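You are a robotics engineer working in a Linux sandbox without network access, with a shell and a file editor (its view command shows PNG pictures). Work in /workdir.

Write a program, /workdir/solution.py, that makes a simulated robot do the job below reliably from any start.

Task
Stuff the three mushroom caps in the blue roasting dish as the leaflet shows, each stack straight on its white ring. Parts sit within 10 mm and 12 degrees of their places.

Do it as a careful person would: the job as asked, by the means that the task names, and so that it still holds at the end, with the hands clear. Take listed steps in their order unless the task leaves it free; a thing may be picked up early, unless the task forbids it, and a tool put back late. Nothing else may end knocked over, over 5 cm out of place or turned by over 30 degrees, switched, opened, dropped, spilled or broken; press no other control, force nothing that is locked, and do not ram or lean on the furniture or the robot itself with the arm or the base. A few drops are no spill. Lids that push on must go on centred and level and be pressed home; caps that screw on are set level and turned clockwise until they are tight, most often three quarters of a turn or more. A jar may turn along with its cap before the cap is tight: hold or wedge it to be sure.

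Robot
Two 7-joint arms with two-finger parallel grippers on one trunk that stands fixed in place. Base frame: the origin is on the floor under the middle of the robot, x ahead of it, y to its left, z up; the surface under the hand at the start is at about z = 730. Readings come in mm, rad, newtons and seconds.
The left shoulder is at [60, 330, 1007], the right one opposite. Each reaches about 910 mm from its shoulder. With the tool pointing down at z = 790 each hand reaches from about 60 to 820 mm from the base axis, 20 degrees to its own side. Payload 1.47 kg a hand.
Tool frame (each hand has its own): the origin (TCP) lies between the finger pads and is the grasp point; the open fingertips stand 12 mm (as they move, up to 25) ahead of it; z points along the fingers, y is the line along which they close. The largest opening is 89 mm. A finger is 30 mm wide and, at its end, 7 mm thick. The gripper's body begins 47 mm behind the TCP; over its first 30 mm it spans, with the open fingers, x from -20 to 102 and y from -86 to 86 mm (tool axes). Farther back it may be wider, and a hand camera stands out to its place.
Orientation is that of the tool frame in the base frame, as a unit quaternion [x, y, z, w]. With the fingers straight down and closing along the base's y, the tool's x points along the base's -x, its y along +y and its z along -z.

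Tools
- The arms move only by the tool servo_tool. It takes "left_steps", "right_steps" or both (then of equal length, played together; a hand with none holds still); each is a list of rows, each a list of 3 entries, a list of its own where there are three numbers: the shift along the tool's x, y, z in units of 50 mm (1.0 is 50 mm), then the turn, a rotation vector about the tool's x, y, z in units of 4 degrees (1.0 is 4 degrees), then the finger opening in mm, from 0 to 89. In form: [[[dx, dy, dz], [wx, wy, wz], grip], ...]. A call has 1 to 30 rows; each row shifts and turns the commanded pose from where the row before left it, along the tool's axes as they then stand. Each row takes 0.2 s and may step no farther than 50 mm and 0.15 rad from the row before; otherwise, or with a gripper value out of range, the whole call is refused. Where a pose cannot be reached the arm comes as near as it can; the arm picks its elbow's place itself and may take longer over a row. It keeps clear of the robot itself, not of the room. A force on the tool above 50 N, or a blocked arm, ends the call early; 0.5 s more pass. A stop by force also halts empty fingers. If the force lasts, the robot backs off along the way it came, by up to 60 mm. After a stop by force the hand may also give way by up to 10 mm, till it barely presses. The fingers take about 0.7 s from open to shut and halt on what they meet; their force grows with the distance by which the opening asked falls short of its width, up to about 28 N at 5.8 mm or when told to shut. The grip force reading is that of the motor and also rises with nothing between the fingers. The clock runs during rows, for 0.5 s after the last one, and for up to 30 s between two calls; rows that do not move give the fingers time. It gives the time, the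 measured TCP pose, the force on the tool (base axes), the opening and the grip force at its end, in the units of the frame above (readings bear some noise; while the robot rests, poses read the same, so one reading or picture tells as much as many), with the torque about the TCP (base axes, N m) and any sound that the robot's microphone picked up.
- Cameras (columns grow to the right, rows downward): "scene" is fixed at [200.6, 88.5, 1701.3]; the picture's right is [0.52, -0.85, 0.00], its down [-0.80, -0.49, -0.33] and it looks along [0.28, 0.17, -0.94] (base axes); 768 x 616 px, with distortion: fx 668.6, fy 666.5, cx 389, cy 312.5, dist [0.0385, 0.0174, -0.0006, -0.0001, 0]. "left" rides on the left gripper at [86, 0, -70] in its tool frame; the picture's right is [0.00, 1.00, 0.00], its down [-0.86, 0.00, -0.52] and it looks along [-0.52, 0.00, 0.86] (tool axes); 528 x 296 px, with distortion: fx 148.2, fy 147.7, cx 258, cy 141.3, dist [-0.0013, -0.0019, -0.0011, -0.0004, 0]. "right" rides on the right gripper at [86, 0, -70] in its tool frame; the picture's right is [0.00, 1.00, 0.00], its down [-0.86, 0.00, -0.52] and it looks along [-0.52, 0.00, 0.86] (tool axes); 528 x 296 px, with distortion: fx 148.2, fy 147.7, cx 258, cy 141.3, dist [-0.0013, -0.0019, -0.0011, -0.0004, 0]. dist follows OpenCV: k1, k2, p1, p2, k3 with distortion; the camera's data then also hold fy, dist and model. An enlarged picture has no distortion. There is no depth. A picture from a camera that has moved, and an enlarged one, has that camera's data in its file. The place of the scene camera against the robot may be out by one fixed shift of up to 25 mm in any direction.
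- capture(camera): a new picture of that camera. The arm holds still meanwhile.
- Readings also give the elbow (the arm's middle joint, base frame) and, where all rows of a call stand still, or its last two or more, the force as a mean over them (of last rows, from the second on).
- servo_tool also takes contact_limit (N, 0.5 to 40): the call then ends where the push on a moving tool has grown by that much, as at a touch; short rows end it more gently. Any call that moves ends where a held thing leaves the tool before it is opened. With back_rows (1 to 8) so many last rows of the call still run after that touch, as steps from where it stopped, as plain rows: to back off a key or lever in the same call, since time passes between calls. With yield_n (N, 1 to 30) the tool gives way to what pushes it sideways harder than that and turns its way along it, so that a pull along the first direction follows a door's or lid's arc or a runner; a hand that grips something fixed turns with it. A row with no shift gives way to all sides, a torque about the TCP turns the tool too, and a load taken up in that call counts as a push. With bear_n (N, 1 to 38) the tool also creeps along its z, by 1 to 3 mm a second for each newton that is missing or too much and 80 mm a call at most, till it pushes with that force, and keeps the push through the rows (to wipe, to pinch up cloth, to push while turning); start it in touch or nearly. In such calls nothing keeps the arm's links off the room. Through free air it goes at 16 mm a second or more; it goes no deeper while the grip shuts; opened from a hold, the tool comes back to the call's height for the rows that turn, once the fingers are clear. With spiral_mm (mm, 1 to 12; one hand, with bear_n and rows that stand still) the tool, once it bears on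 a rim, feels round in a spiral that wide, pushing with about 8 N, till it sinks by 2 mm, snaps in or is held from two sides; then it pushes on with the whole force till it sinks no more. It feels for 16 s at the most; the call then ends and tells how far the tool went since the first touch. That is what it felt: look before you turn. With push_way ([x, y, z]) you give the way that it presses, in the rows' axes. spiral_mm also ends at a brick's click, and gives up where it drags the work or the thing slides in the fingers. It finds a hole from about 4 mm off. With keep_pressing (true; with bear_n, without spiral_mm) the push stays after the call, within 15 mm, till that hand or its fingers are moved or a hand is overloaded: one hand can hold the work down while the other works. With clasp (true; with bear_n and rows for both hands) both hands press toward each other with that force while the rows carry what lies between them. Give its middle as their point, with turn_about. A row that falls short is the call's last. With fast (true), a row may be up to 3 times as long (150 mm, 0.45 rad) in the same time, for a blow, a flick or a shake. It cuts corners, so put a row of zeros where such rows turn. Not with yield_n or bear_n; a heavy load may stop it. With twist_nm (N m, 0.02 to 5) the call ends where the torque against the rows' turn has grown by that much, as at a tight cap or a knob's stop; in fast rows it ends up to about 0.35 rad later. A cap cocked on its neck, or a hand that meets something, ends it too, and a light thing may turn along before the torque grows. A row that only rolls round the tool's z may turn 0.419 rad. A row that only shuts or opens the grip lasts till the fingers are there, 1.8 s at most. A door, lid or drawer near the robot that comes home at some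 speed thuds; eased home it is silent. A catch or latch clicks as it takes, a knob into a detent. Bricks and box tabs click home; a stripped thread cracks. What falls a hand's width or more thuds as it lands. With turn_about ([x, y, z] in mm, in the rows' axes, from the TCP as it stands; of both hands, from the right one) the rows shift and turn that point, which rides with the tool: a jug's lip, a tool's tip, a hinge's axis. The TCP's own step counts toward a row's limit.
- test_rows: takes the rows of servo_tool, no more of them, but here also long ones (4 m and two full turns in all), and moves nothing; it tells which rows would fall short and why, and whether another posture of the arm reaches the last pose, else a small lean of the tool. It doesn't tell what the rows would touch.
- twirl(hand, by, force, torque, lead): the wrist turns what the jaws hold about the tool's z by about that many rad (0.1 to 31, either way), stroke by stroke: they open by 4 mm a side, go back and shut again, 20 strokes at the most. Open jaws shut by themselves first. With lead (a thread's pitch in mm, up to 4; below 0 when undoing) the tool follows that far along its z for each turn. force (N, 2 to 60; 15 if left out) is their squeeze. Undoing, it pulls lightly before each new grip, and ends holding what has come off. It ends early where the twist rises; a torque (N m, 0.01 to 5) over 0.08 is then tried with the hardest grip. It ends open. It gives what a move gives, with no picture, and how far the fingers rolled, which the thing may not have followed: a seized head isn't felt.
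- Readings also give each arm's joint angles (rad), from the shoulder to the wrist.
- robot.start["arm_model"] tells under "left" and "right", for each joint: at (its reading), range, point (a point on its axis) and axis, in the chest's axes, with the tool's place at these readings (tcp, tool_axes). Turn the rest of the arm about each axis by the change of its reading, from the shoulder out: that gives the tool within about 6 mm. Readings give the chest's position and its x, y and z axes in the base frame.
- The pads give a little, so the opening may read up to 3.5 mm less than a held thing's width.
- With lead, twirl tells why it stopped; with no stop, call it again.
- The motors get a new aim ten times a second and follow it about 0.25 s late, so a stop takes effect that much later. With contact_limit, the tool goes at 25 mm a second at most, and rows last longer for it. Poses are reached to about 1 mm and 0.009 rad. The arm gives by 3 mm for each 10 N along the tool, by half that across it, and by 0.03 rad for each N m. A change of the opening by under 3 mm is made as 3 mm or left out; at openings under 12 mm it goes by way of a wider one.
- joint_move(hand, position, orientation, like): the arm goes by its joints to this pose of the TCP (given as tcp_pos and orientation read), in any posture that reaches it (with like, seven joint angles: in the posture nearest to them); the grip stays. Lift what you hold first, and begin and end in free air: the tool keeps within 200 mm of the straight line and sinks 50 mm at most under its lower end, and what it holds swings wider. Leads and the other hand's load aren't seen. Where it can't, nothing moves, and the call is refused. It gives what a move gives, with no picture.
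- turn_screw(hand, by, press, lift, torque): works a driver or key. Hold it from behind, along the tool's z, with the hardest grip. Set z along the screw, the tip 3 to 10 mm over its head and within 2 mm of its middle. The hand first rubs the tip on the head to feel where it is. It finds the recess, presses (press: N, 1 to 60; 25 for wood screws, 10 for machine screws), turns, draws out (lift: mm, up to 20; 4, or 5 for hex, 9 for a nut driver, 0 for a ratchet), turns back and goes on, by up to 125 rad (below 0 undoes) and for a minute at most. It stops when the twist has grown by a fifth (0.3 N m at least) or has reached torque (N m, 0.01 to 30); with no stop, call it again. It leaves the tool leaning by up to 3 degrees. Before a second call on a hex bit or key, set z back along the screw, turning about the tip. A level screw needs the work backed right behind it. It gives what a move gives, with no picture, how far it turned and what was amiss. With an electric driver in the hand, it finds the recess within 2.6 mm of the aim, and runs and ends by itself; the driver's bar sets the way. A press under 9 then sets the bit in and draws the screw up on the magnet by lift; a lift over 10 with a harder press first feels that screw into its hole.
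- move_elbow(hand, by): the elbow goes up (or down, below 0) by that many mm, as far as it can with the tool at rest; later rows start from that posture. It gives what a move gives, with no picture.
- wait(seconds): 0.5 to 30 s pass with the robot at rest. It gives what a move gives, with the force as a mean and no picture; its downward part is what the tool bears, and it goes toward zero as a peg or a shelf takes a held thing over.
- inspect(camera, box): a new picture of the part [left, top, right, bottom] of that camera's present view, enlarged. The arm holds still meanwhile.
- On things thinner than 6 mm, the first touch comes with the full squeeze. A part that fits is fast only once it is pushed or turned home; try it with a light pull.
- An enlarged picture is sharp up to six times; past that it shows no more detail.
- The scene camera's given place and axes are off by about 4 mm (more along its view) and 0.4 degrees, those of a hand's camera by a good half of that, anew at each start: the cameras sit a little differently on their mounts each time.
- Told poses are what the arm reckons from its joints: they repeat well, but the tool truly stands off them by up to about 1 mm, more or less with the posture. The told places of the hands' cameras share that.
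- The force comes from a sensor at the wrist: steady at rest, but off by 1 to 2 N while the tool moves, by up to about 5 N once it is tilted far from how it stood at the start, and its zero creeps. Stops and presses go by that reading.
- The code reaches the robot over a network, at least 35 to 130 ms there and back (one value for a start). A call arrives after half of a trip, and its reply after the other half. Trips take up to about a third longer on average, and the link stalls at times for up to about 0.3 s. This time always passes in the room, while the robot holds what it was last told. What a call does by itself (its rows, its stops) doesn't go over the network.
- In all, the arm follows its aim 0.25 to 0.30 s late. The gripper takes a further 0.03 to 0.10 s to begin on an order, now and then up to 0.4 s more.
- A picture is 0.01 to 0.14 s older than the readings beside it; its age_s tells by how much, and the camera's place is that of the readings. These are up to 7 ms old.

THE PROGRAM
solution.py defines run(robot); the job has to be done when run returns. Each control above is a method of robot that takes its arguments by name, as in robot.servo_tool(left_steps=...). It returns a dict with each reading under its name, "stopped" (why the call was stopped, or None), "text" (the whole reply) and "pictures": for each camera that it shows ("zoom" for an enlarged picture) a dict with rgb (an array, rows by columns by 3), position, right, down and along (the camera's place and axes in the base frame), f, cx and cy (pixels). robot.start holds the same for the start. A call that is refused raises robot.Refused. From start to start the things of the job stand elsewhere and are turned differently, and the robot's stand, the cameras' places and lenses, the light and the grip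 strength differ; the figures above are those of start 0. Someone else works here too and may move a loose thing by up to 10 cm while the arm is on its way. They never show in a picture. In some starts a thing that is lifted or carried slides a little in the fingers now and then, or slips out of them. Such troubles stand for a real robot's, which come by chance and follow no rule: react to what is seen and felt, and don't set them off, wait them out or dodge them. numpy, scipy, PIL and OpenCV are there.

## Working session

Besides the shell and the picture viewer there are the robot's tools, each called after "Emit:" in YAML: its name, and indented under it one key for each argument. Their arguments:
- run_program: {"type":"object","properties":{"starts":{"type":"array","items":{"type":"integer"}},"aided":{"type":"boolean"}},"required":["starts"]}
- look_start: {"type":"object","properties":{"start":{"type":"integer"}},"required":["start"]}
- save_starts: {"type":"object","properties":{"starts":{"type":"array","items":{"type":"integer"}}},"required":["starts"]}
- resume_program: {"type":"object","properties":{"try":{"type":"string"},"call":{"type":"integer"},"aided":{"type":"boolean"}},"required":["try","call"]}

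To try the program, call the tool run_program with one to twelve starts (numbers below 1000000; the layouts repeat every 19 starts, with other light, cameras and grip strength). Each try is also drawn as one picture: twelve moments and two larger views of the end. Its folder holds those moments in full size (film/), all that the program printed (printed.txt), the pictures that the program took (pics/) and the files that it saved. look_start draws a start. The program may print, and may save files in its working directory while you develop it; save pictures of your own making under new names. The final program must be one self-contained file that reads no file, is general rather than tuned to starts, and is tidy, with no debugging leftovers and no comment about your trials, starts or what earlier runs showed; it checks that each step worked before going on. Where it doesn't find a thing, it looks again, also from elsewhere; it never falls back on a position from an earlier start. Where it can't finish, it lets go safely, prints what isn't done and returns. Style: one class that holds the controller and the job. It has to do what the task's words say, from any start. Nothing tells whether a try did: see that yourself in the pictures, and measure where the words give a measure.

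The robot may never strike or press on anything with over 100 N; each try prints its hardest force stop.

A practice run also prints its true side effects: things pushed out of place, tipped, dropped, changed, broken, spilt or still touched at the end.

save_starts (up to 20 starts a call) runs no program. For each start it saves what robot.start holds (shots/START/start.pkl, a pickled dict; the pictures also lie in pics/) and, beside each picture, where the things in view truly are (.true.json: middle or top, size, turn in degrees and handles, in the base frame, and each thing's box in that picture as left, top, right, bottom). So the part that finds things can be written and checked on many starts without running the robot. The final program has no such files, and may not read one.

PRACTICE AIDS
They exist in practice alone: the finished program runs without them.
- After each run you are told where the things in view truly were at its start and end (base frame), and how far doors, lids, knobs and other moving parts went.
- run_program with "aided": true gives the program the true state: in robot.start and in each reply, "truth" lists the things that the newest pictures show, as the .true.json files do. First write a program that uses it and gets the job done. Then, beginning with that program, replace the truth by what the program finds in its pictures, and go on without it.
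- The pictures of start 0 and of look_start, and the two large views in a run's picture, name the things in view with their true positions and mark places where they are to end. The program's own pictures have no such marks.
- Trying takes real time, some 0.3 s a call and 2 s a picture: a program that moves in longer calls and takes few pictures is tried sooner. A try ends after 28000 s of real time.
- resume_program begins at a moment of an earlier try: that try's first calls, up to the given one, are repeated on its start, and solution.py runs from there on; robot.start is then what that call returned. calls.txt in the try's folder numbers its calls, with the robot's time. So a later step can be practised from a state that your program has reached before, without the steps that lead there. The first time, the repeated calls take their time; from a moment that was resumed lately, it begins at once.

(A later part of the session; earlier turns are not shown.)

```bash
cd /workdir; sed -n 1,420p dev/main.py
```

```text
"""Stuffs three mushroom caps: a cap, a patty, a tomato slice and a cheese round on each white ring.

Lengths are in mm, in the base frame. A pose is a pair of the TCP's position and the tool's axes.
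"""
from contextlib import suppress
from itertools import permutations, product
from types import SimpleNamespace as Record

import cv2
import numpy as np
from scipy.spatial import KDTree
from scipy.spatial.transform import Rotation

TABLE = 730.0
UP = np.array([0.0, 0.0, 1.0])
DOWN = np.diag([-1.0, 1.0, -1.0])
SIDES = {"left": 1.0, "right": -1.0}
SHOULDER = np.array([60.0, 330.0, 1007.0])
PARKING = np.array([250.0, 570.0, 1020.0])
PARKED_JOINTS = np.array([-0.03, -0.78, -0.64, 2.4, -0.44, 1.43, -2.02])
WIDE_OPEN = 89
HOVER = 42.0
HOPELESS = 100.0
FELT = 0.35
MOST_SURVEYS = 12
MOST_PUSHES = 4
STATIONS = {"right": ((-230, -260), (-80, -260)), "left": ((-230, 180), (-230, -20), (-90, 20))}
YAWS = np.radians(np.arange(0, 360, 10))
DISH = Record(length=335.0, width=125.0, floor=TABLE + 5, rim=TABLE + 22, spacing=105.0)
MAP = Record(origin=np.array([50.0, -850.0]), cell=2.0, shape=(550, 850))
LAYERS = ("cap", "patty", "tomato", "cheese")

# rounding and circles give the edges that a picture shows, weights and own how they are scored,
# and sure the least score of a true match. base is the part's foot over the dish's floor in a stack.
# The fingertips end bite below the part's middle. openings: to come down, to hold, to let go.
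PARTS = {
    "ring": Record(radius=38.0, height=4.0, rounding=0.0, circles=[(38.0, 2.0), (29.0, -2.0)],
                   weights=(1.0, 0.0, 1.0), own=0.0, sure=0.42, base=0.0),
    "cap": Record(radius=48.0, height=31.0, rounding=0.0, circles=[(38.8, 9.5)],
                  weights=(1.0, 1.0, 1.0), own=0.3, sure=0.48, base=0.0, bite=-3.5, openings=(34, 9, 26)),
    "stuffed cap": Record(radius=48.0, height=31.0, rounding=0.0, circles=[(48.0, 12.0)],
                          weights=(1.0, 1.0, 1.0), own=0.0, sure=0.5),
    "patty": Record(radius=28.0, height=19.0, rounding=5.0, circles=[],
                    weights=(0.7, 1.0, 0.7), own=0.3, sure=0.42, base=14.0, bite=4.0, openings=(70, 55, 61)),
    "tomato": Record(radius=25.0, height=13.2, rounding=1.0, circles=[],
                     weights=(0.3, 1.0, 0.5), own=0.5, sure=0.65, base=32.4, bite=4.0, openings=(64, 48, 58)),
    "cheese": Record(radius=19.9, height=16.0, rounding=2.0, circles=[],
                     weights=(0.7, 0.5, 1.5), own=0.3, sure=0.52, base=45.0, bite=5.0, openings=(53, 37, 48)),
}


def unit(vectors):
    return vectors / np.maximum(np.linalg.norm(vectors, axis=-1, keepdims=True), 1e-9)


def apart(first, second):
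    """Distance as seen from above."""
    return np.linalg.norm((first - second)[..., :2], axis=-1)


def angle(first, second):
    return np.degrees(np.arccos(np.clip(first @ second, -1, 1)))


def soft(value, width):
    return 0.5 + 0.5 * np.tanh(value / width)


def turn(vector):
    return Rotation.from_rotvec(vector).as_matrix()


def swing(source, target):
    """Rotation vector of the shortest turn from one direction to another."""
    return unit(np.cross(source, target)) * np.radians(angle(source, target))


def tip_reach(opening):
    """How far the fingertips stand ahead of the TCP."""
    return np.sqrt(54.0 ** 2 - (opening / 2 - 9) ** 2) - 28.7


def circle(centre, normal, radius, count=24):
    steps = np.arange(count) * 2 * np.pi / count
    return centre + radius * np.c_[np.cos(steps), np.sin(steps), np.zeros(count)] @ turn(swing(UP, normal)).T


def rims(part):
    """Points round the foot and the top of a part."""
    shape = PARTS[part.kind]
    return np.concatenate([circle(part.centre + end * shape.height / 2 * part.normal, part.normal, shape.radius)
                           for end in (-1, 1)])


class MushroomStuffer:
    def __init__(self, robot):
        self.robot = robot
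        self.readings = dict(robot.start)
        self.opening = dict.fromkeys(SIDES, WIDE_OPEN)
        self.mounts = {hand: self.told_mount(hand) for hand in SIDES}
        self.mount_errors = {hand: np.zeros(3) for hand in SIDES}
        self.hand = None
        self.held = None
        self.dish = None
        self.seats = [Record(centre=None, stack=[], known=False, astray=None, shunned=[], mends=0, cap_out=False,
                             pushes=0) for _ in range(3)]
        self.loose = []
        self.empty_places = []
        self.red_limit = 0.62
        self.tall = np.zeros((4, *MAP.shape), np.float32)
        self.surveys = 0
        self.level = 0

    # ------------------------------------------------------------------ moving

    def call(self, control, **arguments):
        reply = getattr(self.robot, control)(**arguments)
        self.readings.update(reply)
        return reply

    def pose(self, hand):
        return (np.array(self.readings[f"{hand}_tcp_pos"], float),
                Rotation.from_quat(self.readings[f"{hand}_orientation"]).as_matrix())

    @staticmethod
    def heading(hand, axes):
        """The tool's yaw, unwrapped to the range that the wrist turns through, and its lean."""
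        lean = swing(-UP, axes[:, 2])
        upright = turn(-lean) @ axes @ DOWN
        lowest = np.radians(-55)
        mirrored = SIDES[hand] * np.arctan2(upright[1, 0], upright[0, 0])
        return SIDES[hand] * ((mirrored - lowest) % (2 * np.pi) + lowest), lean

    def path(self, hand, corners, step, bend=0.13):
        """Poses from the hand's own through the corners, with a short halt at each."""
        poses, (position, axes) = [], self.pose(hand)
        for goal, goal_axes in corners:
            (yaw, lean), (goal_yaw, goal_lean) = self.heading(hand, axes), self.heading(hand, goal_axes)
            count = max(np.linalg.norm(goal - position) / step,
                        (abs(goal_yaw - yaw) + np.linalg.norm(goal_lean - lean)) / bend)
            if count > 0.02:
                poses += poses[-1:]
                for share in np.linspace(0, 1, int(np.ceil(count)) + 1)[1:]:
                    poses.append((position + share * (goal - position),
                                  turn(lean + share * (goal_lean - lean))
                                  @ turn(UP * (yaw + share * (goal_yaw - yaw))) @ DOWN))
                position, axes = goal, goal_axes
        return poses

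    def rows(self, hand, poses):
        rows, (position, axes) = [], self.pose(hand)
        for goal, goal_axes in poses:
            twist = Rotation.from_matrix(axes.T @ goal_axes).as_rotvec(degrees=True)
            rows.append([((goal - position) @ axes / 50).tolist(), (twist / 4).tolist(), self.opening[hand]])
            position, axes = goal, goal_axes
        return rows

    def move(self, hand, corners, step=40.0, **options):
        """Goes through the corners and tells whether the hand got to the last."""
        rows = self.rows(hand, self.path(hand, corners, step))
        for first in range(0, len(rows), 30):
            if self.call("servo_tool", **{f"{hand}_steps": rows[first:first + 30]}, **options)["stopped"]:
                return False
        position, axes = self.pose(hand)
        goal, goal_axes = corners[-1]
        return np.linalg.norm(position - goal) < 10 and np.abs(axes - goal_axes).max() < 0.06

    def reachable(self, hand, corners):
        rows = self.rows(hand, self.path(hand, corners, step=400.0, bend=1.0))
        try:
            return not rows or "would fall short" not in self.robot.test_rows(**{f"{hand}_steps": rows})["text"]
        except self.robot.Refused:
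            return False

    def set_jaws(self, hand, opening):
        self.opening[hand] = opening
        self.call("servo_tool", **{f"{hand}_steps": [[[0, 0, 0], [0, 0, 0], opening]]})

    def travel(self, hand, goal, then=()):
        """Goes to the goal by the lowest way that clears everything, if the poses after it are in reach too."""
        start, maps = self.pose(hand), self.height_maps()
        points = self.hand_points(self.opening[hand])
        if self.held:
            points = np.r_[points, rims(self.held)]
        ways = []
        for height in np.arange(min(start[0][2], goal[0][2]), max(start[0][2], goal[0][2], TABLE + 250) + 1, 10.0):
            corners = [(np.r_[p[:2], max(p[2], height)], axes) for p, axes in (start, goal)] + [goal]
            positions, axes = (np.array(a) for a in zip(goal, *self.path(hand, corners, step=15.0)))
            rising = (apart(positions, start[0]) < 1) & (abs(axes - start[1]).max((1, 2)) < 0.01)
            crowding = self.crowding(maps, points, positions, axes) * ~rising
            if crowding.max() < HOPELESS:
                ways.append((crowding.max() + crowding.sum() / 5 + height / 150, height, corners))
        for _, _, corners in sorted(ways)[:2] + ways[:1]:
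            if self.reachable(hand, corners + list(then)):
                return self.move(hand, corners, step=22.0 if self.held else 45.0)
        return False

    def upright(self, hand, axes):
        return turn(UP * self.heading(hand, axes)[0]) @ DOWN

    def wrist_flipped(self, hand):
        return self.readings[f"{hand}_joint angles"][5] < 0

    def turn_joints(self, hand, share):
        """Turns all joints this share of the way to the parked posture, if the hand is high enough for it."""
        joints = np.array(self.readings[f"{hand}_joint angles"])
        joints += share * (PARKED_JOINTS - joints)
        model = self.robot.start["arm_model"][hand]
        position, axes = np.array(model["tcp"]), np.array(model["tool_axes"]).T
        for point, axis, change in zip(model["point"][::-1], model["axis"][::-1], (joints - model["at"])[::-1]):
            rotation = turn(change * np.array(axis))
            position, axes = point + rotation @ (position - point), rotation @ axes
        position = position + self.readings["chest position"]
        if min(position[2], self.pose(hand)[0][2]) > TABLE + 230:
            with suppress(self.robot.Refused):
                self.call("joint_move", hand=hand, position=position.tolist(), like=joints.tolist(),
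                          orientation=Rotation.from_matrix(axes).as_quat().tolist())

    def park(self, hand):
        """Draws the hand in and to its side, and brings the arm to its usual posture there."""
        position, axes = self.pose(hand)
        goal = PARKING * [1, SIDES[hand], 1]
        if np.linalg.norm(position - goal) < 25:
            return
        height = max(position[2], TABLE + 240)
        drawn_in = np.r_[np.clip(position[0], 330.0, 400.0), SIDES[hand] * max(SIDES[hand] * position[1], 0.0), height]
        if not self.travel(hand, (drawn_in, self.upright(hand, axes))):
            self.move(hand, [(np.r_[position[:2], height], axes)], step=20.0)
            self.move(hand, [(drawn_in, self.upright(hand, axes))], step=20.0, contact_limit=10.0)
        if self.wrist_flipped(hand):
            self.turn_joints(hand, 0.6)
        self.opening[hand] = WIDE_OPEN
        self.move(hand, [(goal, turn(UP * SIDES[hand] * np.pi / 2) @ DOWN)], step=48.0)
        self.turn_joints(hand, 1.0)

    def use(self, hand):
        """One hand works at a time; the other waits at the side. Parking also rights a flipped wrist."""
        if self.hand and (self.hand != hand or self.wrist_flipped(hand)):
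            self.park(self.hand)
        self.hand = hand

    # ---------------------------------------------------------------- pictures

    def told_mount(self, hand):
        """The hand camera with its place and axes in the tool frame."""
        position, axes = self.pose(hand)
        mount = self.make_view(self.robot.start["pictures"][hand])
        mount.position, mount.axes = (mount.position - position) @ axes, mount.axes @ axes
        return mount

    @staticmethod
    def project(view, points):
        local = (np.asarray(points) - view.position) @ view.axes.T
        depth = np.maximum(local[..., 2], 1.0)
        x, y = local[..., 0] / depth, local[..., 1] / depth
        spread = np.minimum(x * x + y * y, 5.0)
        gain = 1 + view.dist[0] * spread + view.dist[1] * spread ** 2
        return np.stack([view.cx + view.fx * x * gain, view.cy + view.fy * y * gain], -1)

    def sample(self, view, image, points):
        return cv2.remap(image, self.project(view, points).astype(np.float32), None, cv2.INTER_LINEAR)

    @staticmethod
    def make_view(picture):
        """A picture with its camera, its tones (light, rose, warm) and a mask of what isn't covered."""
        red, green, blue = np.log(picture["rgb"].astype(np.float32) + 10).transpose(2, 0, 1)
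        return Record(position=np.array(picture["position"], float), rgb=picture["rgb"],
                      axes=np.array([picture[key] for key in ("right", "down", "along")], float),
                      fx=picture["f"], fy=picture.get("fy", picture["f"]), cx=picture["cx"], cy=picture["cy"],
                      dist=picture.get("dist", (0.0, 0.0)), clear=np.ones(red.shape, np.float32),
                      tone=np.dstack([(red + green + blue) / 3, red + blue - 2 * green, red - blue]))

    def cover(self, view, points):
        """Masks what lies behind these points of the tool frame."""
        pixels = self.project(view, view.pose[0] + np.array(points) @ view.pose[1].T)
        cv2.fillConvexPoly(view.clear, cv2.convexHull(pixels.astype(np.int32)), 0)

    def hand_view(self, hand, picture, pose, opening):
        view = self.make_view(picture)
        view.pose, view.opening = pose, opening
        view.position = view.position + pose[1] @ self.mount_errors[hand]
        gap, tip = opening / 2, tip_reach(opening)
        self.cover(view, list(product((-20, 32), (-62, 62), (-46, -56))))
        pad = [(gap - 1, tip + 1), (gap + 9, tip + 1), (gap - 1, tip - 50), (gap + 19, tip - 32)]
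        link = [(gap - 3, tip - 50), (gap + 22, tip - 34), (85, -50), (20, -50)]
        for side, profile in product((-1, 1), (pad, link)):
            self.cover(view, [(x, side * y, z) for x in (-17, 17) for y, z in profile])
        return view

    def snap(self, hand, point=None, radius=0.0):
        """A view from the hand: the whole picture, or enlarged round a point."""
        if point is None:
            picture = self.call("capture", camera=hand)["pictures"][hand]
        else:
            mount, (position, axes) = self.mounts[hand], self.pose(hand)
            local = (point - position) @ axes
            size = np.array(mount.rgb.shape[1::-1])
            depth = max((local - mount.position) @ mount.axes[2], 50.0)
            middle = np.clip(self.project(mount, local), 10, size - 10)
            half = mount.fx * radius / depth * size / size[1]
            box = np.r_[np.maximum(middle - half, 0), np.minimum(middle + half, size)]
            picture = self.call("inspect", camera=hand, box=box.astype(int).tolist())["pictures"]["zoom"]
        return self.hand_view(hand, picture, self.pose(hand), self.readings[f"{hand}_grip_width"])

    def mount_error(self, view):
        """How far the camera sits off the view's place (tool axes), from the edges of the open fingers."""
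        gap, tip = view.opening / 2 + 0.75, tip_reach(view.opening)
        edges = [((15, gap + 2.5, tip), (15, gap + 6, tip), (0.5, 0, 0.5)),
                 ((10, gap, tip - 0.8), (-11, gap, tip - 0.8), (0, -1, 0)),
                 ((15, gap + 7, tip - 3), (15, gap + 7, tip - 15), (0, 1, 0)),
                 ((-15, gap, tip - 5), (-15, gap, tip - 20), (0, -1, 0))]
        points = np.concatenate([np.linspace(first, last, 8) for first, last, _ in edges])
        outward = np.repeat([out for _, _, out in edges], 8, axis=0)
        position, axes = view.pose
        points, outward = (np.r_[one, one * [1, -1, 1]] @ axes.T for one in (points, outward))
        cube = np.array(list(product(np.linspace(-1, 1, 13), repeat=3)))
        error = np.zeros(3)
        for span, width in ((9.0, 1.5), (3.0, 0.6), (1.0, 0.4)):
            light = cv2.GaussianBlur(view.rgb.mean(2).astype(np.float32), (0, 0), max(0.7, width * view.fx / 160))
            guesses = error + span * cube
            seen = position + points - (guesses @ axes.T)[:, None]
            inner, outer, beyond = (self.sample(view, light, seen + k * outward) for k in (-width, width, 3.0))
            error = guesses[((outer - inner) / (beyond + 30)).clip(-1, 1).mean(1).argmax()]
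        return error

    def stereo(self, first, second):
        """Points in space from two views taken side by side."""
        if (second.position - first.position) @ first.axes[0] < 0:
            first, second = second, first
        baseline = np.linalg.norm(second.position - first.position)
        right = unit(second.position - first.position)
        down = unit(np.cross(first.axes[2], right))
        rows, columns = np.mgrid[-140:110, -330:270]
        rays = (columns[..., None] * right + rows[..., None] * down) / first.fx + np.cross(right, down)
        images, clear = [], []
        for view in (first, second):
            far = view.position + 1000 * rays
            images.append(self.sample(view, view.rgb, far))
            clear.append(self.sample(view, cv2.erode(view.clear, np.ones((5, 5)), borderValue=0), far) > 0.99)
        matcher = cv2.StereoSGBM_create(0, 64, 5, P1=400, P2=2400, disp12MaxDiff=1, uniquenessRatio=12,
                                        speckleWindowSize=40, speckleRange=1)
        shift = matcher.compute(*images) / 16.0
        grey = cv2.GaussianBlur(images[0].mean(2), (0, 0), 1.0)
        texture = cv2.blur(np.abs(cv2.Sobel(grey, -1, 1, 0)) / 8, (5, 5))
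        partner = np.take_along_axis(clear[1], (columns + 330 - shift).astype(int).clip(0, 599), 1)
        good = (shift > 5) & (texture > 1.5) & clear[0] & partner
        points = first.position + rays[good] * (first.fx * baseline / shift[good])[:, None]
        return points[np.linalg.norm(points - first.position, axis=1) > 170]

    # ---------------------------------------------------------- finding things

    @staticmethod
    def likeness(kind, tone):
        """How well a tone matches the colour of a kind of thing, from 0 to 1."""
        light, rose, warm = tone[..., 0], tone[..., 1], tone[..., 2]
        if kind in ("patty", "tomato"):
            return soft(rose - 0.27, 0.1) * soft(warm - 0.2, 0.1)
        if kind == "dish":
            return soft(-0.3 - warm, 0.1) * soft(0.35 - rose, 0.1)
        neutral = soft((0.28 if kind == "cap" else 0.17) - warm, 0.08) * soft(warm + 0.28, 0.08)
        return neutral * soft(0.13 - rose, 0.06) * soft(light - 4.45, 0.25)

    @staticmethod
    def make_grid(lowest, highest, step):
        x, y = np.meshgrid(*[np.arange(a, b, step) for a, b in zip(lowest, highest)], indexing="ij")
        return np.dstack([x, y, np.full_like(x, DISH.rim)])

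    def top_view(self, view, grid):
        """The view's tones on a level grid, where it sees the grid, and how well."""
        sight = view.position - grid
        clear = (self.sample(view, view.clear, grid) > 0.99).astype(np.float32)
        return self.sample(view, view.tone, grid), clear, (300 * sight[..., 2] / (sight ** 2).sum(-1)) ** 2

    def find_dish(self, views, lowest, highest, step):
        """The blue rectangle of the dish's size: its centre, its long axis and the way to its front."""
        grid = self.make_grid(lowest, highest, step)
        total = weight = 1e-6
        for view in views:
            tone, clear, worth = self.top_view(view, grid)
            total, weight = total + self.likeness("dish", tone) * clear * worth, weight + clear * worth
        blue = (total / np.maximum(weight, 1e-3)).astype(np.float32)
        half = int(200 / step)
        x, y = step * np.mgrid[-half:half + 1, -half:half + 1]
        best = Record(score=0.3, centre=None)
        for yaw in np.radians(np.arange(0, 180, 2)):
            beyond = np.maximum(abs(x * np.cos(yaw) + y * np.sin(yaw)) - DISH.length / 2,
                                abs(y * np.cos(yaw) - x * np.sin(yaw)) - DISH.width / 2)
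            bands = [(beyond > low) & (beyond <= high) for low, high in ((-100, 0), (-14, 0), (0, 14))]
            kernel = sum(gain * band / band.sum() for gain, band in zip((0.2, 0.8, -1.0), bands))
            score = cv2.filter2D(blue, -1, kernel, borderType=cv2.BORDER_CONSTANT)
            if score.max() > best.score:
                best = Record(score=score.max(), centre=grid[np.unravel_index(score.argmax(), score.shape)],
                              along=np.array([np.cos(yaw), np.sin(yaw), 0.0]),
                              front=np.array([-np.sin(yaw), np.cos(yaw), 0.0]))
        return None if best.centre is None else best

    def disc_scores(self, tone, clear, step):
        """For each grid point, how much it looks like the middle of a red, a white or a hollow round."""
        x, y = step * np.mgrid[-24:25, -24:25]
        radii = np.hypot(x, y)

        def mean(image, inner, outer, sector=True):
            kernel = ((radii >= inner) & (radii <= outer) & sector).astype(np.float32)
            kernel /= kernel.sum()
            seen, total = (cv2.filter2D(a, -1, kernel, borderType=cv2.BORDER_CONSTANT) for a in (clear, image * clear))
            return np.where(seen > 0.6, total / np.maximum(seen, 0.6), np.nan)

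        red, white, pale = (self.likeness(kind, tone) for kind in ("patty", "cheese", "cap"))
        around = [mean(white, 26, 34, sector) for sector in (x > abs(y), -x > abs(y), y > abs(x), -y > abs(x))]
        lip = mean(tone[..., 0], 24, 33) - mean(tone[..., 0], 40, 46)
        return np.array([
            np.minimum(mean(red, 0, 20) + 0.25, mean(red, 18, 26) + 0.1).clip(0, 1) - mean(red, 33, 41),
            np.minimum(mean(white, 0, 10), mean(white, 10, 18)) - (np.mean(around, 0) + np.max(around, 0)) / 2,
            np.minimum(mean(pale, 0, 18), mean(pale, 18, 35)) * np.tanh(2 * lip) - mean(pale, 41, 46) / 2,
            mean((tone[..., 1] + tone[..., 2]) / 2, 0, 22)])

    def spot_parts(self, views):
        """Rough places of all that looks like a part, the likeliest first."""
        step = 2.0
        grid = self.make_grid(self.dish.centre[:2] - [460, 480], self.dish.centre[:2] + [280, 480], step)
```

```bash
cd /workdir; sed -n 420,790p dev/main.py
```

```text
        grid = self.make_grid(self.dish.centre[:2] - [460, 480], self.dish.centre[:2] + [280, 480], step)
        total = weight = 0.0
        for view in views:
            tone, clear, worth = self.top_view(view, grid)
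            scores = self.disc_scores(tone, clear, step)
            total, weight = total + np.nan_to_num(scores) * worth, weight + np.isfinite(scores) * worth
        *scores, redness = (total / np.maximum(weight, 0.1)).astype(np.float32)
        found = []
        for kind, score in zip(("patty", "cheese", "cap"), scores):
            for i, j in np.argwhere((score == cv2.dilate(score, np.ones((31, 31)))) & (score > 0.2)):
                doubt = max(0.0, apart(grid[i, j], self.dish.centre) - 420) / 300
                doubt += 0.25 * sum(apart(grid[i, j], centre) < 20 for centre in self.empty_places)
                found.append(Record(kind=kind, centre=grid[i, j] - UP * PARTS[kind].height / 3, normal=UP,
                                    score=score[i, j] - doubt, redness=redness[i, j], shunned=[], misses=0))
        found.sort(key=lambda part: -part.score)
        self.tell_reds_apart([part for part in found if part.kind == "patty"])
        return found

    def tell_reds_apart(self, reds):
        """Tomato is redder than lamb. While all six lie loose, they set the limit for the present light."""
        if self.level == 0 and len(reds) >= 6:
            _, lamb, _, _, tomato, _ = sorted(part.redness for part in reds[:6])
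            self.red_limit = 0.6 * lamb + 0.4 * tomato
        for part in reds:
            if part.redness > self.red_limit or self.level > LAYERS.index("patty"):
                part.kind = "tomato"

    @staticmethod
    def outline(kind, view, centres, normals, count=40):
        """Points on the edges of a round part as the view sees them, and the way outward."""
        shape = PARTS[kind]
        centre, normal = centres[:, None], normals[:, None]
        steps = np.arange(count)[:, None] * 2 * np.pi / count

        def around(axis):
            first = unit(np.cross(axis, view.axes[1] + 0.3 * view.axes[2]))
            return np.cos(steps) * first + np.sin(steps) * np.cross(axis, first)

        points, outward = [], []
        if shape.rounding:
            sight = centre - view.position
            lean = np.minimum(shape.radius / np.linalg.norm(sight, axis=-1, keepdims=True), 1.0)
            out = around(unit(sight)) * np.sqrt(1 - lean ** 2) - unit(sight) * lean
            rise = (out * normal).sum(-1, keepdims=True)
            points.append(centre + (shape.radius - shape.rounding) * unit(out - rise * normal)
                          + (shape.height / 2 - shape.rounding) * np.sign(rise) * normal + shape.rounding * out)
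            outward.append(out)
        for radius, height in shape.circles:
            outward.append(around(normal))
            points.append(centre + radius * outward[-1] + height * normal)
        return np.concatenate(points, 1), np.concatenate(outward, 1)

    def edge_image(self, kind, view, centre, gap):
        depth = max((centre - view.position) @ view.axes[2], 50.0)
        layers = np.dstack([view.tone, self.likeness(kind, view.tone)]).astype(np.float32)
        return cv2.GaussianBlur(layers, (0, 0), max(0.7 * gap * view.fx / depth, 0.7))

    def edge_scores(self, kind, view, image, centres, normals, gap):
        """How sharply the view changes across each outline point, and whether that point is in sight."""
        points, outward = self.outline(kind, view, centres, normals)
        inner, outer = points - gap * outward, points + gap * outward
        change = self.sample(view, image, inner) - self.sample(view, image, outer)
        strength = np.linalg.norm(change[..., :3] * PARTS[kind].weights, axis=-1)
        clear = np.minimum(self.sample(view, view.clear, inner), self.sample(view, view.clear, outer))
        return strength / (strength + 0.25) + PARTS[kind].own * change[..., 3], clear

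    def fit(self, kind, views, centre, normal=UP, spread=(6, 6, 6, 0.25, 0.25), prior=None):
        """The pose near a guess whose outline best matches the views, by narrowing random search."""
        random = np.random.default_rng(0)
        states = np.r_[centre, normal[:2] / normal[2]] + random.normal(size=(1500, 5)) * spread
        for gap, rounds in ((3.0, 3), (1.5, 3), (0.7, 4)):
            pairs = [(view, self.edge_image(kind, view, centre, gap)) for view in views]
            for _ in range(rounds):
                centres, normals = states[:, :3], unit(np.c_[states[:, 3:], np.ones(len(states))])
                scored = [self.edge_scores(kind, *pair, centres, normals, gap) for pair in pairs]
                score, clear = (np.concatenate(values, 1) for values in zip(*scored))
                merit = (score * clear + 0.3 * (1 - clear)).mean(1) - (prior(centres, normals) if prior else 0)
                order = np.argsort(-merit)
                elite, best = states[order[:30]], order[0]
                scatter = 0.6 * np.cov(elite.T) + np.diag(np.minimum(spread, [gap / 6] * 3 + [gap / 100] * 2) ** 2)
                noise = random.multivariate_normal(np.zeros(5), scatter, 300)
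                states = np.r_[elite[:8], elite[random.integers(0, 15, 300)] + noise]
        quality = (score[best] * clear[best]).sum() / max(clear[best].sum(), 0.4 * clear[best].size)
        return Record(kind=kind, centre=centres[best], normal=normals[best], quality=quality, merit=merit[best],
                      sure=quality > PARTS[kind].sure)

    def settle_tilt(self, found, views):
        """Tries the part lying level and leaning each way, as outlines alone leave look-alike tilts."""
        level = self.fit(found.kind, views, found.centre, spread=(2, 2, 2, 0, 0))
        leaning = [self.fit(found.kind, views, found.centre, unit(lean), (2, 2, 2, 0.12, 0.12))
                   for lean in circle(UP, UP, 0.45, 5)]
        best = max(leaning + [found], key=lambda one: one.merit)
        return best if best.merit > level.merit + 0.06 else level

    # ---------------------------------------------------------------- planning

    @staticmethod
    def cells(points):
        return np.clip(np.round((points[..., :2] - MAP.origin) / MAP.cell), 0, np.array(MAP.shape) - 1).astype(int)

    def map_tall_things(self, clouds):
        """Notes the height of what stands well over the food; stray points and the parked arms are left out."""
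        solids = []
        for points in clouds:
            points = points[(points[:, 2] > TABLE + 75) & (points[:, 0] > PARKING[0] + 150)]
            voxels, counts = np.unique(points // 12, axis=0, return_counts=True)
            solids.append(12 * voxels[counts >= 5] + 6)
        solid = np.concatenate(solids)
        solid = solid[KDTree(solid).query_ball_point(solid, 30, return_length=True) >= 8]
        offsets = solid - self.dish.centre
        solid = solid[(abs(offsets @ self.dish.along) > DISH.length / 2 + 20)
                      | (offsets @ self.dish.front < -DISH.width / 2 - 10)]
        tall = np.zeros(MAP.shape, np.float32)
        np.maximum.at(tall, tuple(self.cells(solid).T), solid[:, 2] + 6)
        for index, (margin, gap) in enumerate(((7, 31), (15, 31), (31, 51), (51, 75))):
            grown = cv2.dilate(tall, cv2.getStructuringElement(cv2.MORPH_ELLIPSE, (margin, margin)))
            self.tall[index] = cv2.morphologyEx(grown, cv2.MORPH_CLOSE, np.ones((1, gap)))

    def height_maps(self, leave_out=()):
        """Heights of all known things with ever wider margins, each map with the cost of dipping into it."""
        parts = [part for part in self.loose + [part for seat in self.seats for part in seat.stack]
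                 if not any(part is other for other in leave_out)]
        shapes = [(rims(part), True) for part in parts]
        if self.dish:
            first, middle, last = (np.r_[seat.centre[:2], DISH.rim] for seat in self.seats)
            along = unit(last - first)
            corners = [middle + (a * DISH.length * along + b * DISH.width * np.cross(UP, along)) / 2
                       for a, b in product((-1, 1), repeat=2)]
            shapes.append((np.array(corners), False))
        shapes.sort(key=lambda shape: shape[0][:, 2].max())
        maps = []
        for margin in (1.0, 5.0, 12.0):
            heights = np.full(MAP.shape, TABLE + 0.5, np.float32)
            for points, filled in shapes:
                hull = cv2.convexHull(self.cells(points)[:, ::-1].astype(np.int32))
                top = points[:, 2].max() + margin - 1
                if filled:
                    cv2.fillConvexPoly(heights, hull, top)
                cv2.polylines(heights, [hull], True, top, int(2 * margin / MAP.cell))
            maps.append(heights)
        solid, near, close, wide = self.tall
        return [(np.maximum(maps[0], solid), HOPELESS), (near + 5, 30.0), (close + 15, 8.0), (maps[1], 4.0),
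                (np.maximum(maps[2], wide + 25), 1.0)]

    @staticmethod
    def hand_points(opening):
        """Points on the fingers, the gripper's body, the camera and the wrist, in the tool frame."""
        gap, tip = opening / 2, tip_reach(opening)
        profile = [(gap, tip), (gap + 7, tip), (gap + 11, tip - 18), (gap + 20, tip - 32), (gap + 40, -47)]
        points = [(x, side * y, z) for x in (-15, -5, 5, 15) for side in (-1, 1) for y, z in profile]
        points += product((-20, 6, 32), np.linspace(-86, 86, 9), (-47,))
        points += product((55, 80, 102), (-20, 0, 20), (-55, -90))
        return np.concatenate([points] + [circle(UP * z, UP, 50, 12) for z in (-100, -160, -220)])

    def crowding(self, maps, points, positions, axes):
        """For each pose, the cost of how near these points of the tool come to things."""
        points = positions[:, None] + points @ axes.transpose(0, 2, 1)
        i, j = np.moveaxis(self.cells(points), -1, 0)
        return sum(cost * (points[..., 2] < heights[i, j]).any(1) for heights, cost in maps)

    def strain(self, hand, positions, axes):
        """For each pose, the cost of how near it takes the arm to its limits."""
        side, pointing = SIDES[hand], axes[:, :, 2]
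        flange = positions - 247 * pointing - SHOULDER * [1, side, 1]
        along = (flange * pointing).sum(1)
        stretch = np.hypot(along, np.linalg.norm(np.cross(flange, pointing), axis=1) - 76)
        yaws = np.array([self.heading(hand, one)[0] for one in axes])
        twist = abs(np.degrees(side * (yaws - np.arctan2(flange[:, 1], flange[:, 0]))) - 165)
        cost = np.interp(stretch, (100, 165, 250, 600, 645), (20, 3, 0, 0, 3)) + np.maximum(twist - 110, 0) / 20
        cost += np.maximum(-side * positions[:, 1] - 40, 0) / 40
        return cost + HOPELESS * ((stretch > 640) | (twist > 150) | (side * yaws < -0.7) | (side * yaws > 5.1))

    def effort(self, hand, axes):
        """A small cost for each orientation by how far the hand has to turn, and for a change of hands."""
        now = self.heading(hand, self.pose(hand)[1])[0]
        return np.array([abs(self.heading(hand, one)[0] - now) for one in axes]) / 6 + 0.7 * (hand != self.hand)

    @staticmethod
    def shortlist(plans):
        """The few best workable plans of each hand, the best first."""
        plans = sorted((plan for plan in plans if plan.cost < HOPELESS), key=lambda plan: plan.cost)
        return [plan for k, plan in enumerate(plans) if sum(other.hand == plan.hand for other in plans[:k]) < 4]

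    def look_plans(self, point):
        """Ways to see a point from three sides."""
        maps, points, plans = self.height_maps(), self.hand_points(WIDE_OPEN), []
        upright = turn(YAWS[::2, None] * UP) @ DOWN
        stances = (66, 0, 0.0), (30, 0, 1.0), (0, 0, 2.0), (-25, 25, 4.0), (-70, 40, 8.0)
        for hand, (back, pitch, extra) in product(SIDES, stances):
            axes = upright @ turn([0, np.radians(pitch), 0])
            camera = axes @ self.mounts[hand].position
            spots = [point + upright @ [back, aside, -158] - camera for aside in (-90, 90, 0)]
            costs = np.max([self.strain(hand, p, axes) + self.crowding(maps, points, p, axes) for p in spots], 0)
            for k, cost in enumerate(costs + extra + self.effort(hand, axes)):
                plans.append(Record(cost=cost, hand=hand, poses=[(p[k], axes[k]) for p in spots]))
        return plans

    @staticmethod
    def holds(kind):
        """Ways to hold a part, each as the part in the tool frame: a cap by its rim, the rest across."""
        shape = PARTS[kind]
        tip = tip_reach(shape.openings[1])
        if kind == "cap":
            return [Record(kind=kind, centre=np.array([0, aside, tip - shape.bite]), normal=-UP, cost=0.0)
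                    for aside in (-43.5, 43.5)]
        holds = []
        for pitch in np.radians([0, 10, -10, 20, -20, 30, 40, 55]):
            aside = -np.clip(25 * pitch, -8.5, 8.5)
            room = shape.height / 2 - 2.6 - (15 - abs(aside)) * abs(np.sin(pitch))
            holds.append(Record(kind=kind, centre=np.array([aside, 0, tip - min(shape.bite, room / np.cos(pitch))]),
                                normal=np.array([np.sin(pitch), 0, -np.cos(pitch)]),
                                cost=8 * abs(pitch) + 12 * pitch ** 4))
        return holds

    @staticmethod
    def hold_poses(hold, centre, normal, yaws=YAWS):
        """The tool's poses, one for each yaw, that put the held part at this centre with this normal."""
        axes = turn(swing(UP, normal)) @ turn(yaws[:, None] * UP) @ DOWN @ turn(swing(hold.normal, -UP))
        return centre - axes @ hold.centre, axes

    def pick_plans(self, part):
        """For each hand and hold, the best way to take a part."""
        maps, points, plans = self.height_maps([part]), self.hand_points(PARTS[part.kind].openings[0]), []
        for hand, hold in product(SIDES, self.holds(part.kind)):
            positions, axes = self.hold_poses(hold, part.centre, part.normal)
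            costs = np.max([self.strain(hand, p, axes) + self.crowding(maps, points, p, axes)
                            for p in (positions, positions + HOVER * part.normal)], 0)
            costs += hold.cost + self.effort(hand, axes)
            if angle(part.normal, UP) > 7:
                costs += 40 * abs(axes[:, 2, 1])
            for line in part.shunned:
                costs += 12 * (axes[:, :, 1] @ line) ** 4
            k = costs.argmin()
            plans.append(Record(cost=costs[k], hand=hand, hold=hold, pose=(positions[k], axes[k])))
        return plans

    @staticmethod
    def place_of(kind, seat):
        """Where the middle of a part belongs: a patty in the cap's hollow, the rest over ring and stack alike."""
        below = seat.stack[-1].centre if seat.stack else seat.centre
        middle = below if kind == "patty" else (below + seat.centre) / 2
        return np.r_[middle[:2], DISH.floor + PARTS[kind].base + PARTS[kind].height / 2]

    def place_plan(self, hand, hold, seat, maps, yaws=YAWS, shift=0.0):
        """The best way to set a held part on a seat's stack, and the pose before the dish to start it from."""
        points = self.hand_points(PARTS[hold.kind].openings[2])
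        positions, axes = self.hold_poses(hold, self.place_of(hold.kind, seat) + shift + UP, UP, yaws)
        if hold.kind != "cap":
            # The fingertips stay over the cap's rim, in which they would wedge as they open.
            fingertips = positions[0, 2] + (points @ axes[0, 2]).min()
            positions = positions + UP * max(0.0, DISH.floor + PARTS["cap"].height + 1 - fingertips)
        lift = UP * (HOVER + 5 if hold.kind == "cap" else 20.0)
        staging = positions + lift + 110 * self.dish.front
        camera = staging + axes @ self.mounts[hand].position
        costs = np.max([self.strain(hand, p, axes) + self.crowding(maps, points, p, axes)
                        for p in (positions, positions + lift, staging)], 0) + apart(camera, seat.centre) / 80
        k = costs.argmin()
        return Record(cost=costs[k], hand=hand, yaw=yaws[k], pose=(positions[k], axes[k]),
                      above=(positions[k] + lift, axes[k]), staging=(staging[k], axes[k]))

    def transfer_plans(self, parts, seats):
        """For each part and seat, the ways to take the part, each with the cost of the whole transfer."""
        picks = [self.pick_plans(part) for part in parts]
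        table = {}
        for j, seat in enumerate(seats):
            maps = self.height_maps(seat.stack + parts)
            places = [self.place_plan(pick.hand, pick.hold, seat, maps) for pick in picks[0]]
            for i, plans in enumerate(picks):
                table[i, j] = [Record(cost=pick.cost + place.cost, hand=pick.hand, hold=pick.hold, pose=pick.pose)
                               for pick, place in zip(plans, places)]
        return table

    def choose(self, parts, seats):
        """The easiest move of the best way to share these parts among these seats."""
        costs = {pair: min(plan.cost for plan in plans) for pair, plans in self.transfer_plans(parts, seats).items()}
        sharings = [list(enumerate(order)) for order in permutations(range(len(seats)), len(parts))]
        pairs = min(sharings, key=lambda sharing: sum(costs[pair] for pair in sharing))
        i, j = min(pairs, key=lambda pair: costs[pair] + 3 * parts[pair[0]].misses)
        return parts[i], seats[j]

    # ----------------------------------------------------------------- looking

    def look(self, point, radius):
        """Close views of a point from up to three sides."""
        for plan in self.shortlist(self.look_plans(point)):
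            hand, poses = plan.hand, plan.poses
            self.use(hand)
            if self.opening[hand] != WIDE_OPEN:
                self.set_jaws(hand, WIDE_OPEN)
            poses[:2] = sorted(poses[:2], key=lambda pose: apart(pose[0], self.pose(hand)[0]))
            if self.travel(hand, poses[0], then=poses[1:]):
                views = [self.snap(hand, point, radius + 32)]
                return views + [self.snap(hand, point, radius + 32) for pose in (poses[2], poses[1])
                                if self.travel(hand, pose)]
        return []

    def measure(self, kind, views, guess, spread):
        """The pose of a thing of this kind that the views show near the guess, or None."""
        if len(views) < 2:
            return None
        found = self.fit(kind, views, guess, spread=spread)
        if not found.sure or apart(found.centre, guess) > 9:
            found = max(found, self.fit(kind, views, found.centre, spread=spread), key=lambda one: one.quality)
        sunk = found.centre[2] < TABLE + PARTS[kind].height / 2 - 7
        return found if found.sure and not sunk and np.linalg.norm(found.centre - guess) < 55 else None

    def locate(self, part):
        """Measures a loose part, once more if it is at the edge of the pictures. One that is gone is forgotten."""
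        for _ in range(2):
            guess = part.centre
            views = self.look(guess, PARTS[part.kind].radius)
            found = self.measure(part.kind, views, guess, (7, 7, 6, 0.25, 0.25))
            if found is None:
                self.empty_places.append(guess)
                self.forget(part)
                return False
            found = self.settle_tilt(found, views)
            part.centre, part.normal = found.centre, found.normal
            if apart(found.centre, guess) < 18:
                break
        return True

    def survey(self):
        """Finds the dish, the loose parts and the tall things. Each survey looks from other places."""
        for hand in SIDES:
            self.park(hand)
        scene = self.make_view(self.call("capture", camera="scene")["pictures"]["scene"])
        rough = self.find_dish([scene], (200, -600), (1050, 800), 5.0) or self.dish
        ahead_of_hands = np.mean([self.robot.start[f"{hand}_tcp_pos"] for hand in SIDES], 0) + [180, 0, 0]
        middle = rough.centre if rough else ahead_of_hands
        middle = middle + np.array([(0, 0, 0), (-25, -60, 0), (-10, 70, 0)][self.surveys % 3])
        self.surveys += 1
        views, clouds = [], []
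        for hand, stations in STATIONS.items():
            self.use(hand)
            pictures = []
            for (ahead, aside), offset in product(stations, (20, -20)):
                goal = np.array([middle[0] + ahead, middle[1] + aside + SIDES[hand] * offset, TABLE + 260])
                self.move(hand, [(goal, DOWN)], step=48.0)
                pictures.append((self.call("capture", camera=hand)["pictures"][hand], self.pose(hand),
                                 self.readings[f"{hand}_grip_width"]))
            errors = [self.mount_error(self.hand_view(hand, *picture)) for picture in pictures]
            self.mount_errors[hand] = self.mount_errors[hand] + np.median(errors, 0)
            seen = [self.hand_view(hand, *picture) for picture in pictures]
            clouds += [self.stereo(*pair) for pair in zip(seen[::2], seen[1::2])]
            views += seen
        dish = self.find_dish(views, middle[:2] - 400, middle[:2] + 400, 3.0)
        if dish is None:
            return False
        if self.dish is None or apart(dish.centre, self.dish.centre) > 9 or angle(dish.along, self.dish.along) > 4:
            self.dish = dish
            for seat, index in zip(self.seats, (-1, 0, 1)):
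                self.shift_seat(seat, dish.centre + index * DISH.spacing * dish.along)
        self.map_tall_things(clouds)
        found = self.spot_parts(views)
        self.sort_parts(found)
        if not all([self.read_seat(seat) for seat in self.seats if not seat.known]):
            return False
        self.sort_parts(found)
        return True

    @staticmethod
    def shift_seat(seat, centre):
        for part in seat.stack:
            part.centre = part.centre + (centre - seat.centre) * [1, 1, 0]
        seat.centre, seat.known = centre, False

    def read_seat(self, seat):
        """Sees what lies on top at a seat, from the part that is due there down to the bare ring."""
        due = list(LAYERS[len(seat.stack):self.level + 1])
        kinds = due + [part.kind for part in seat.stack[::-1]] + ["ring"]
```

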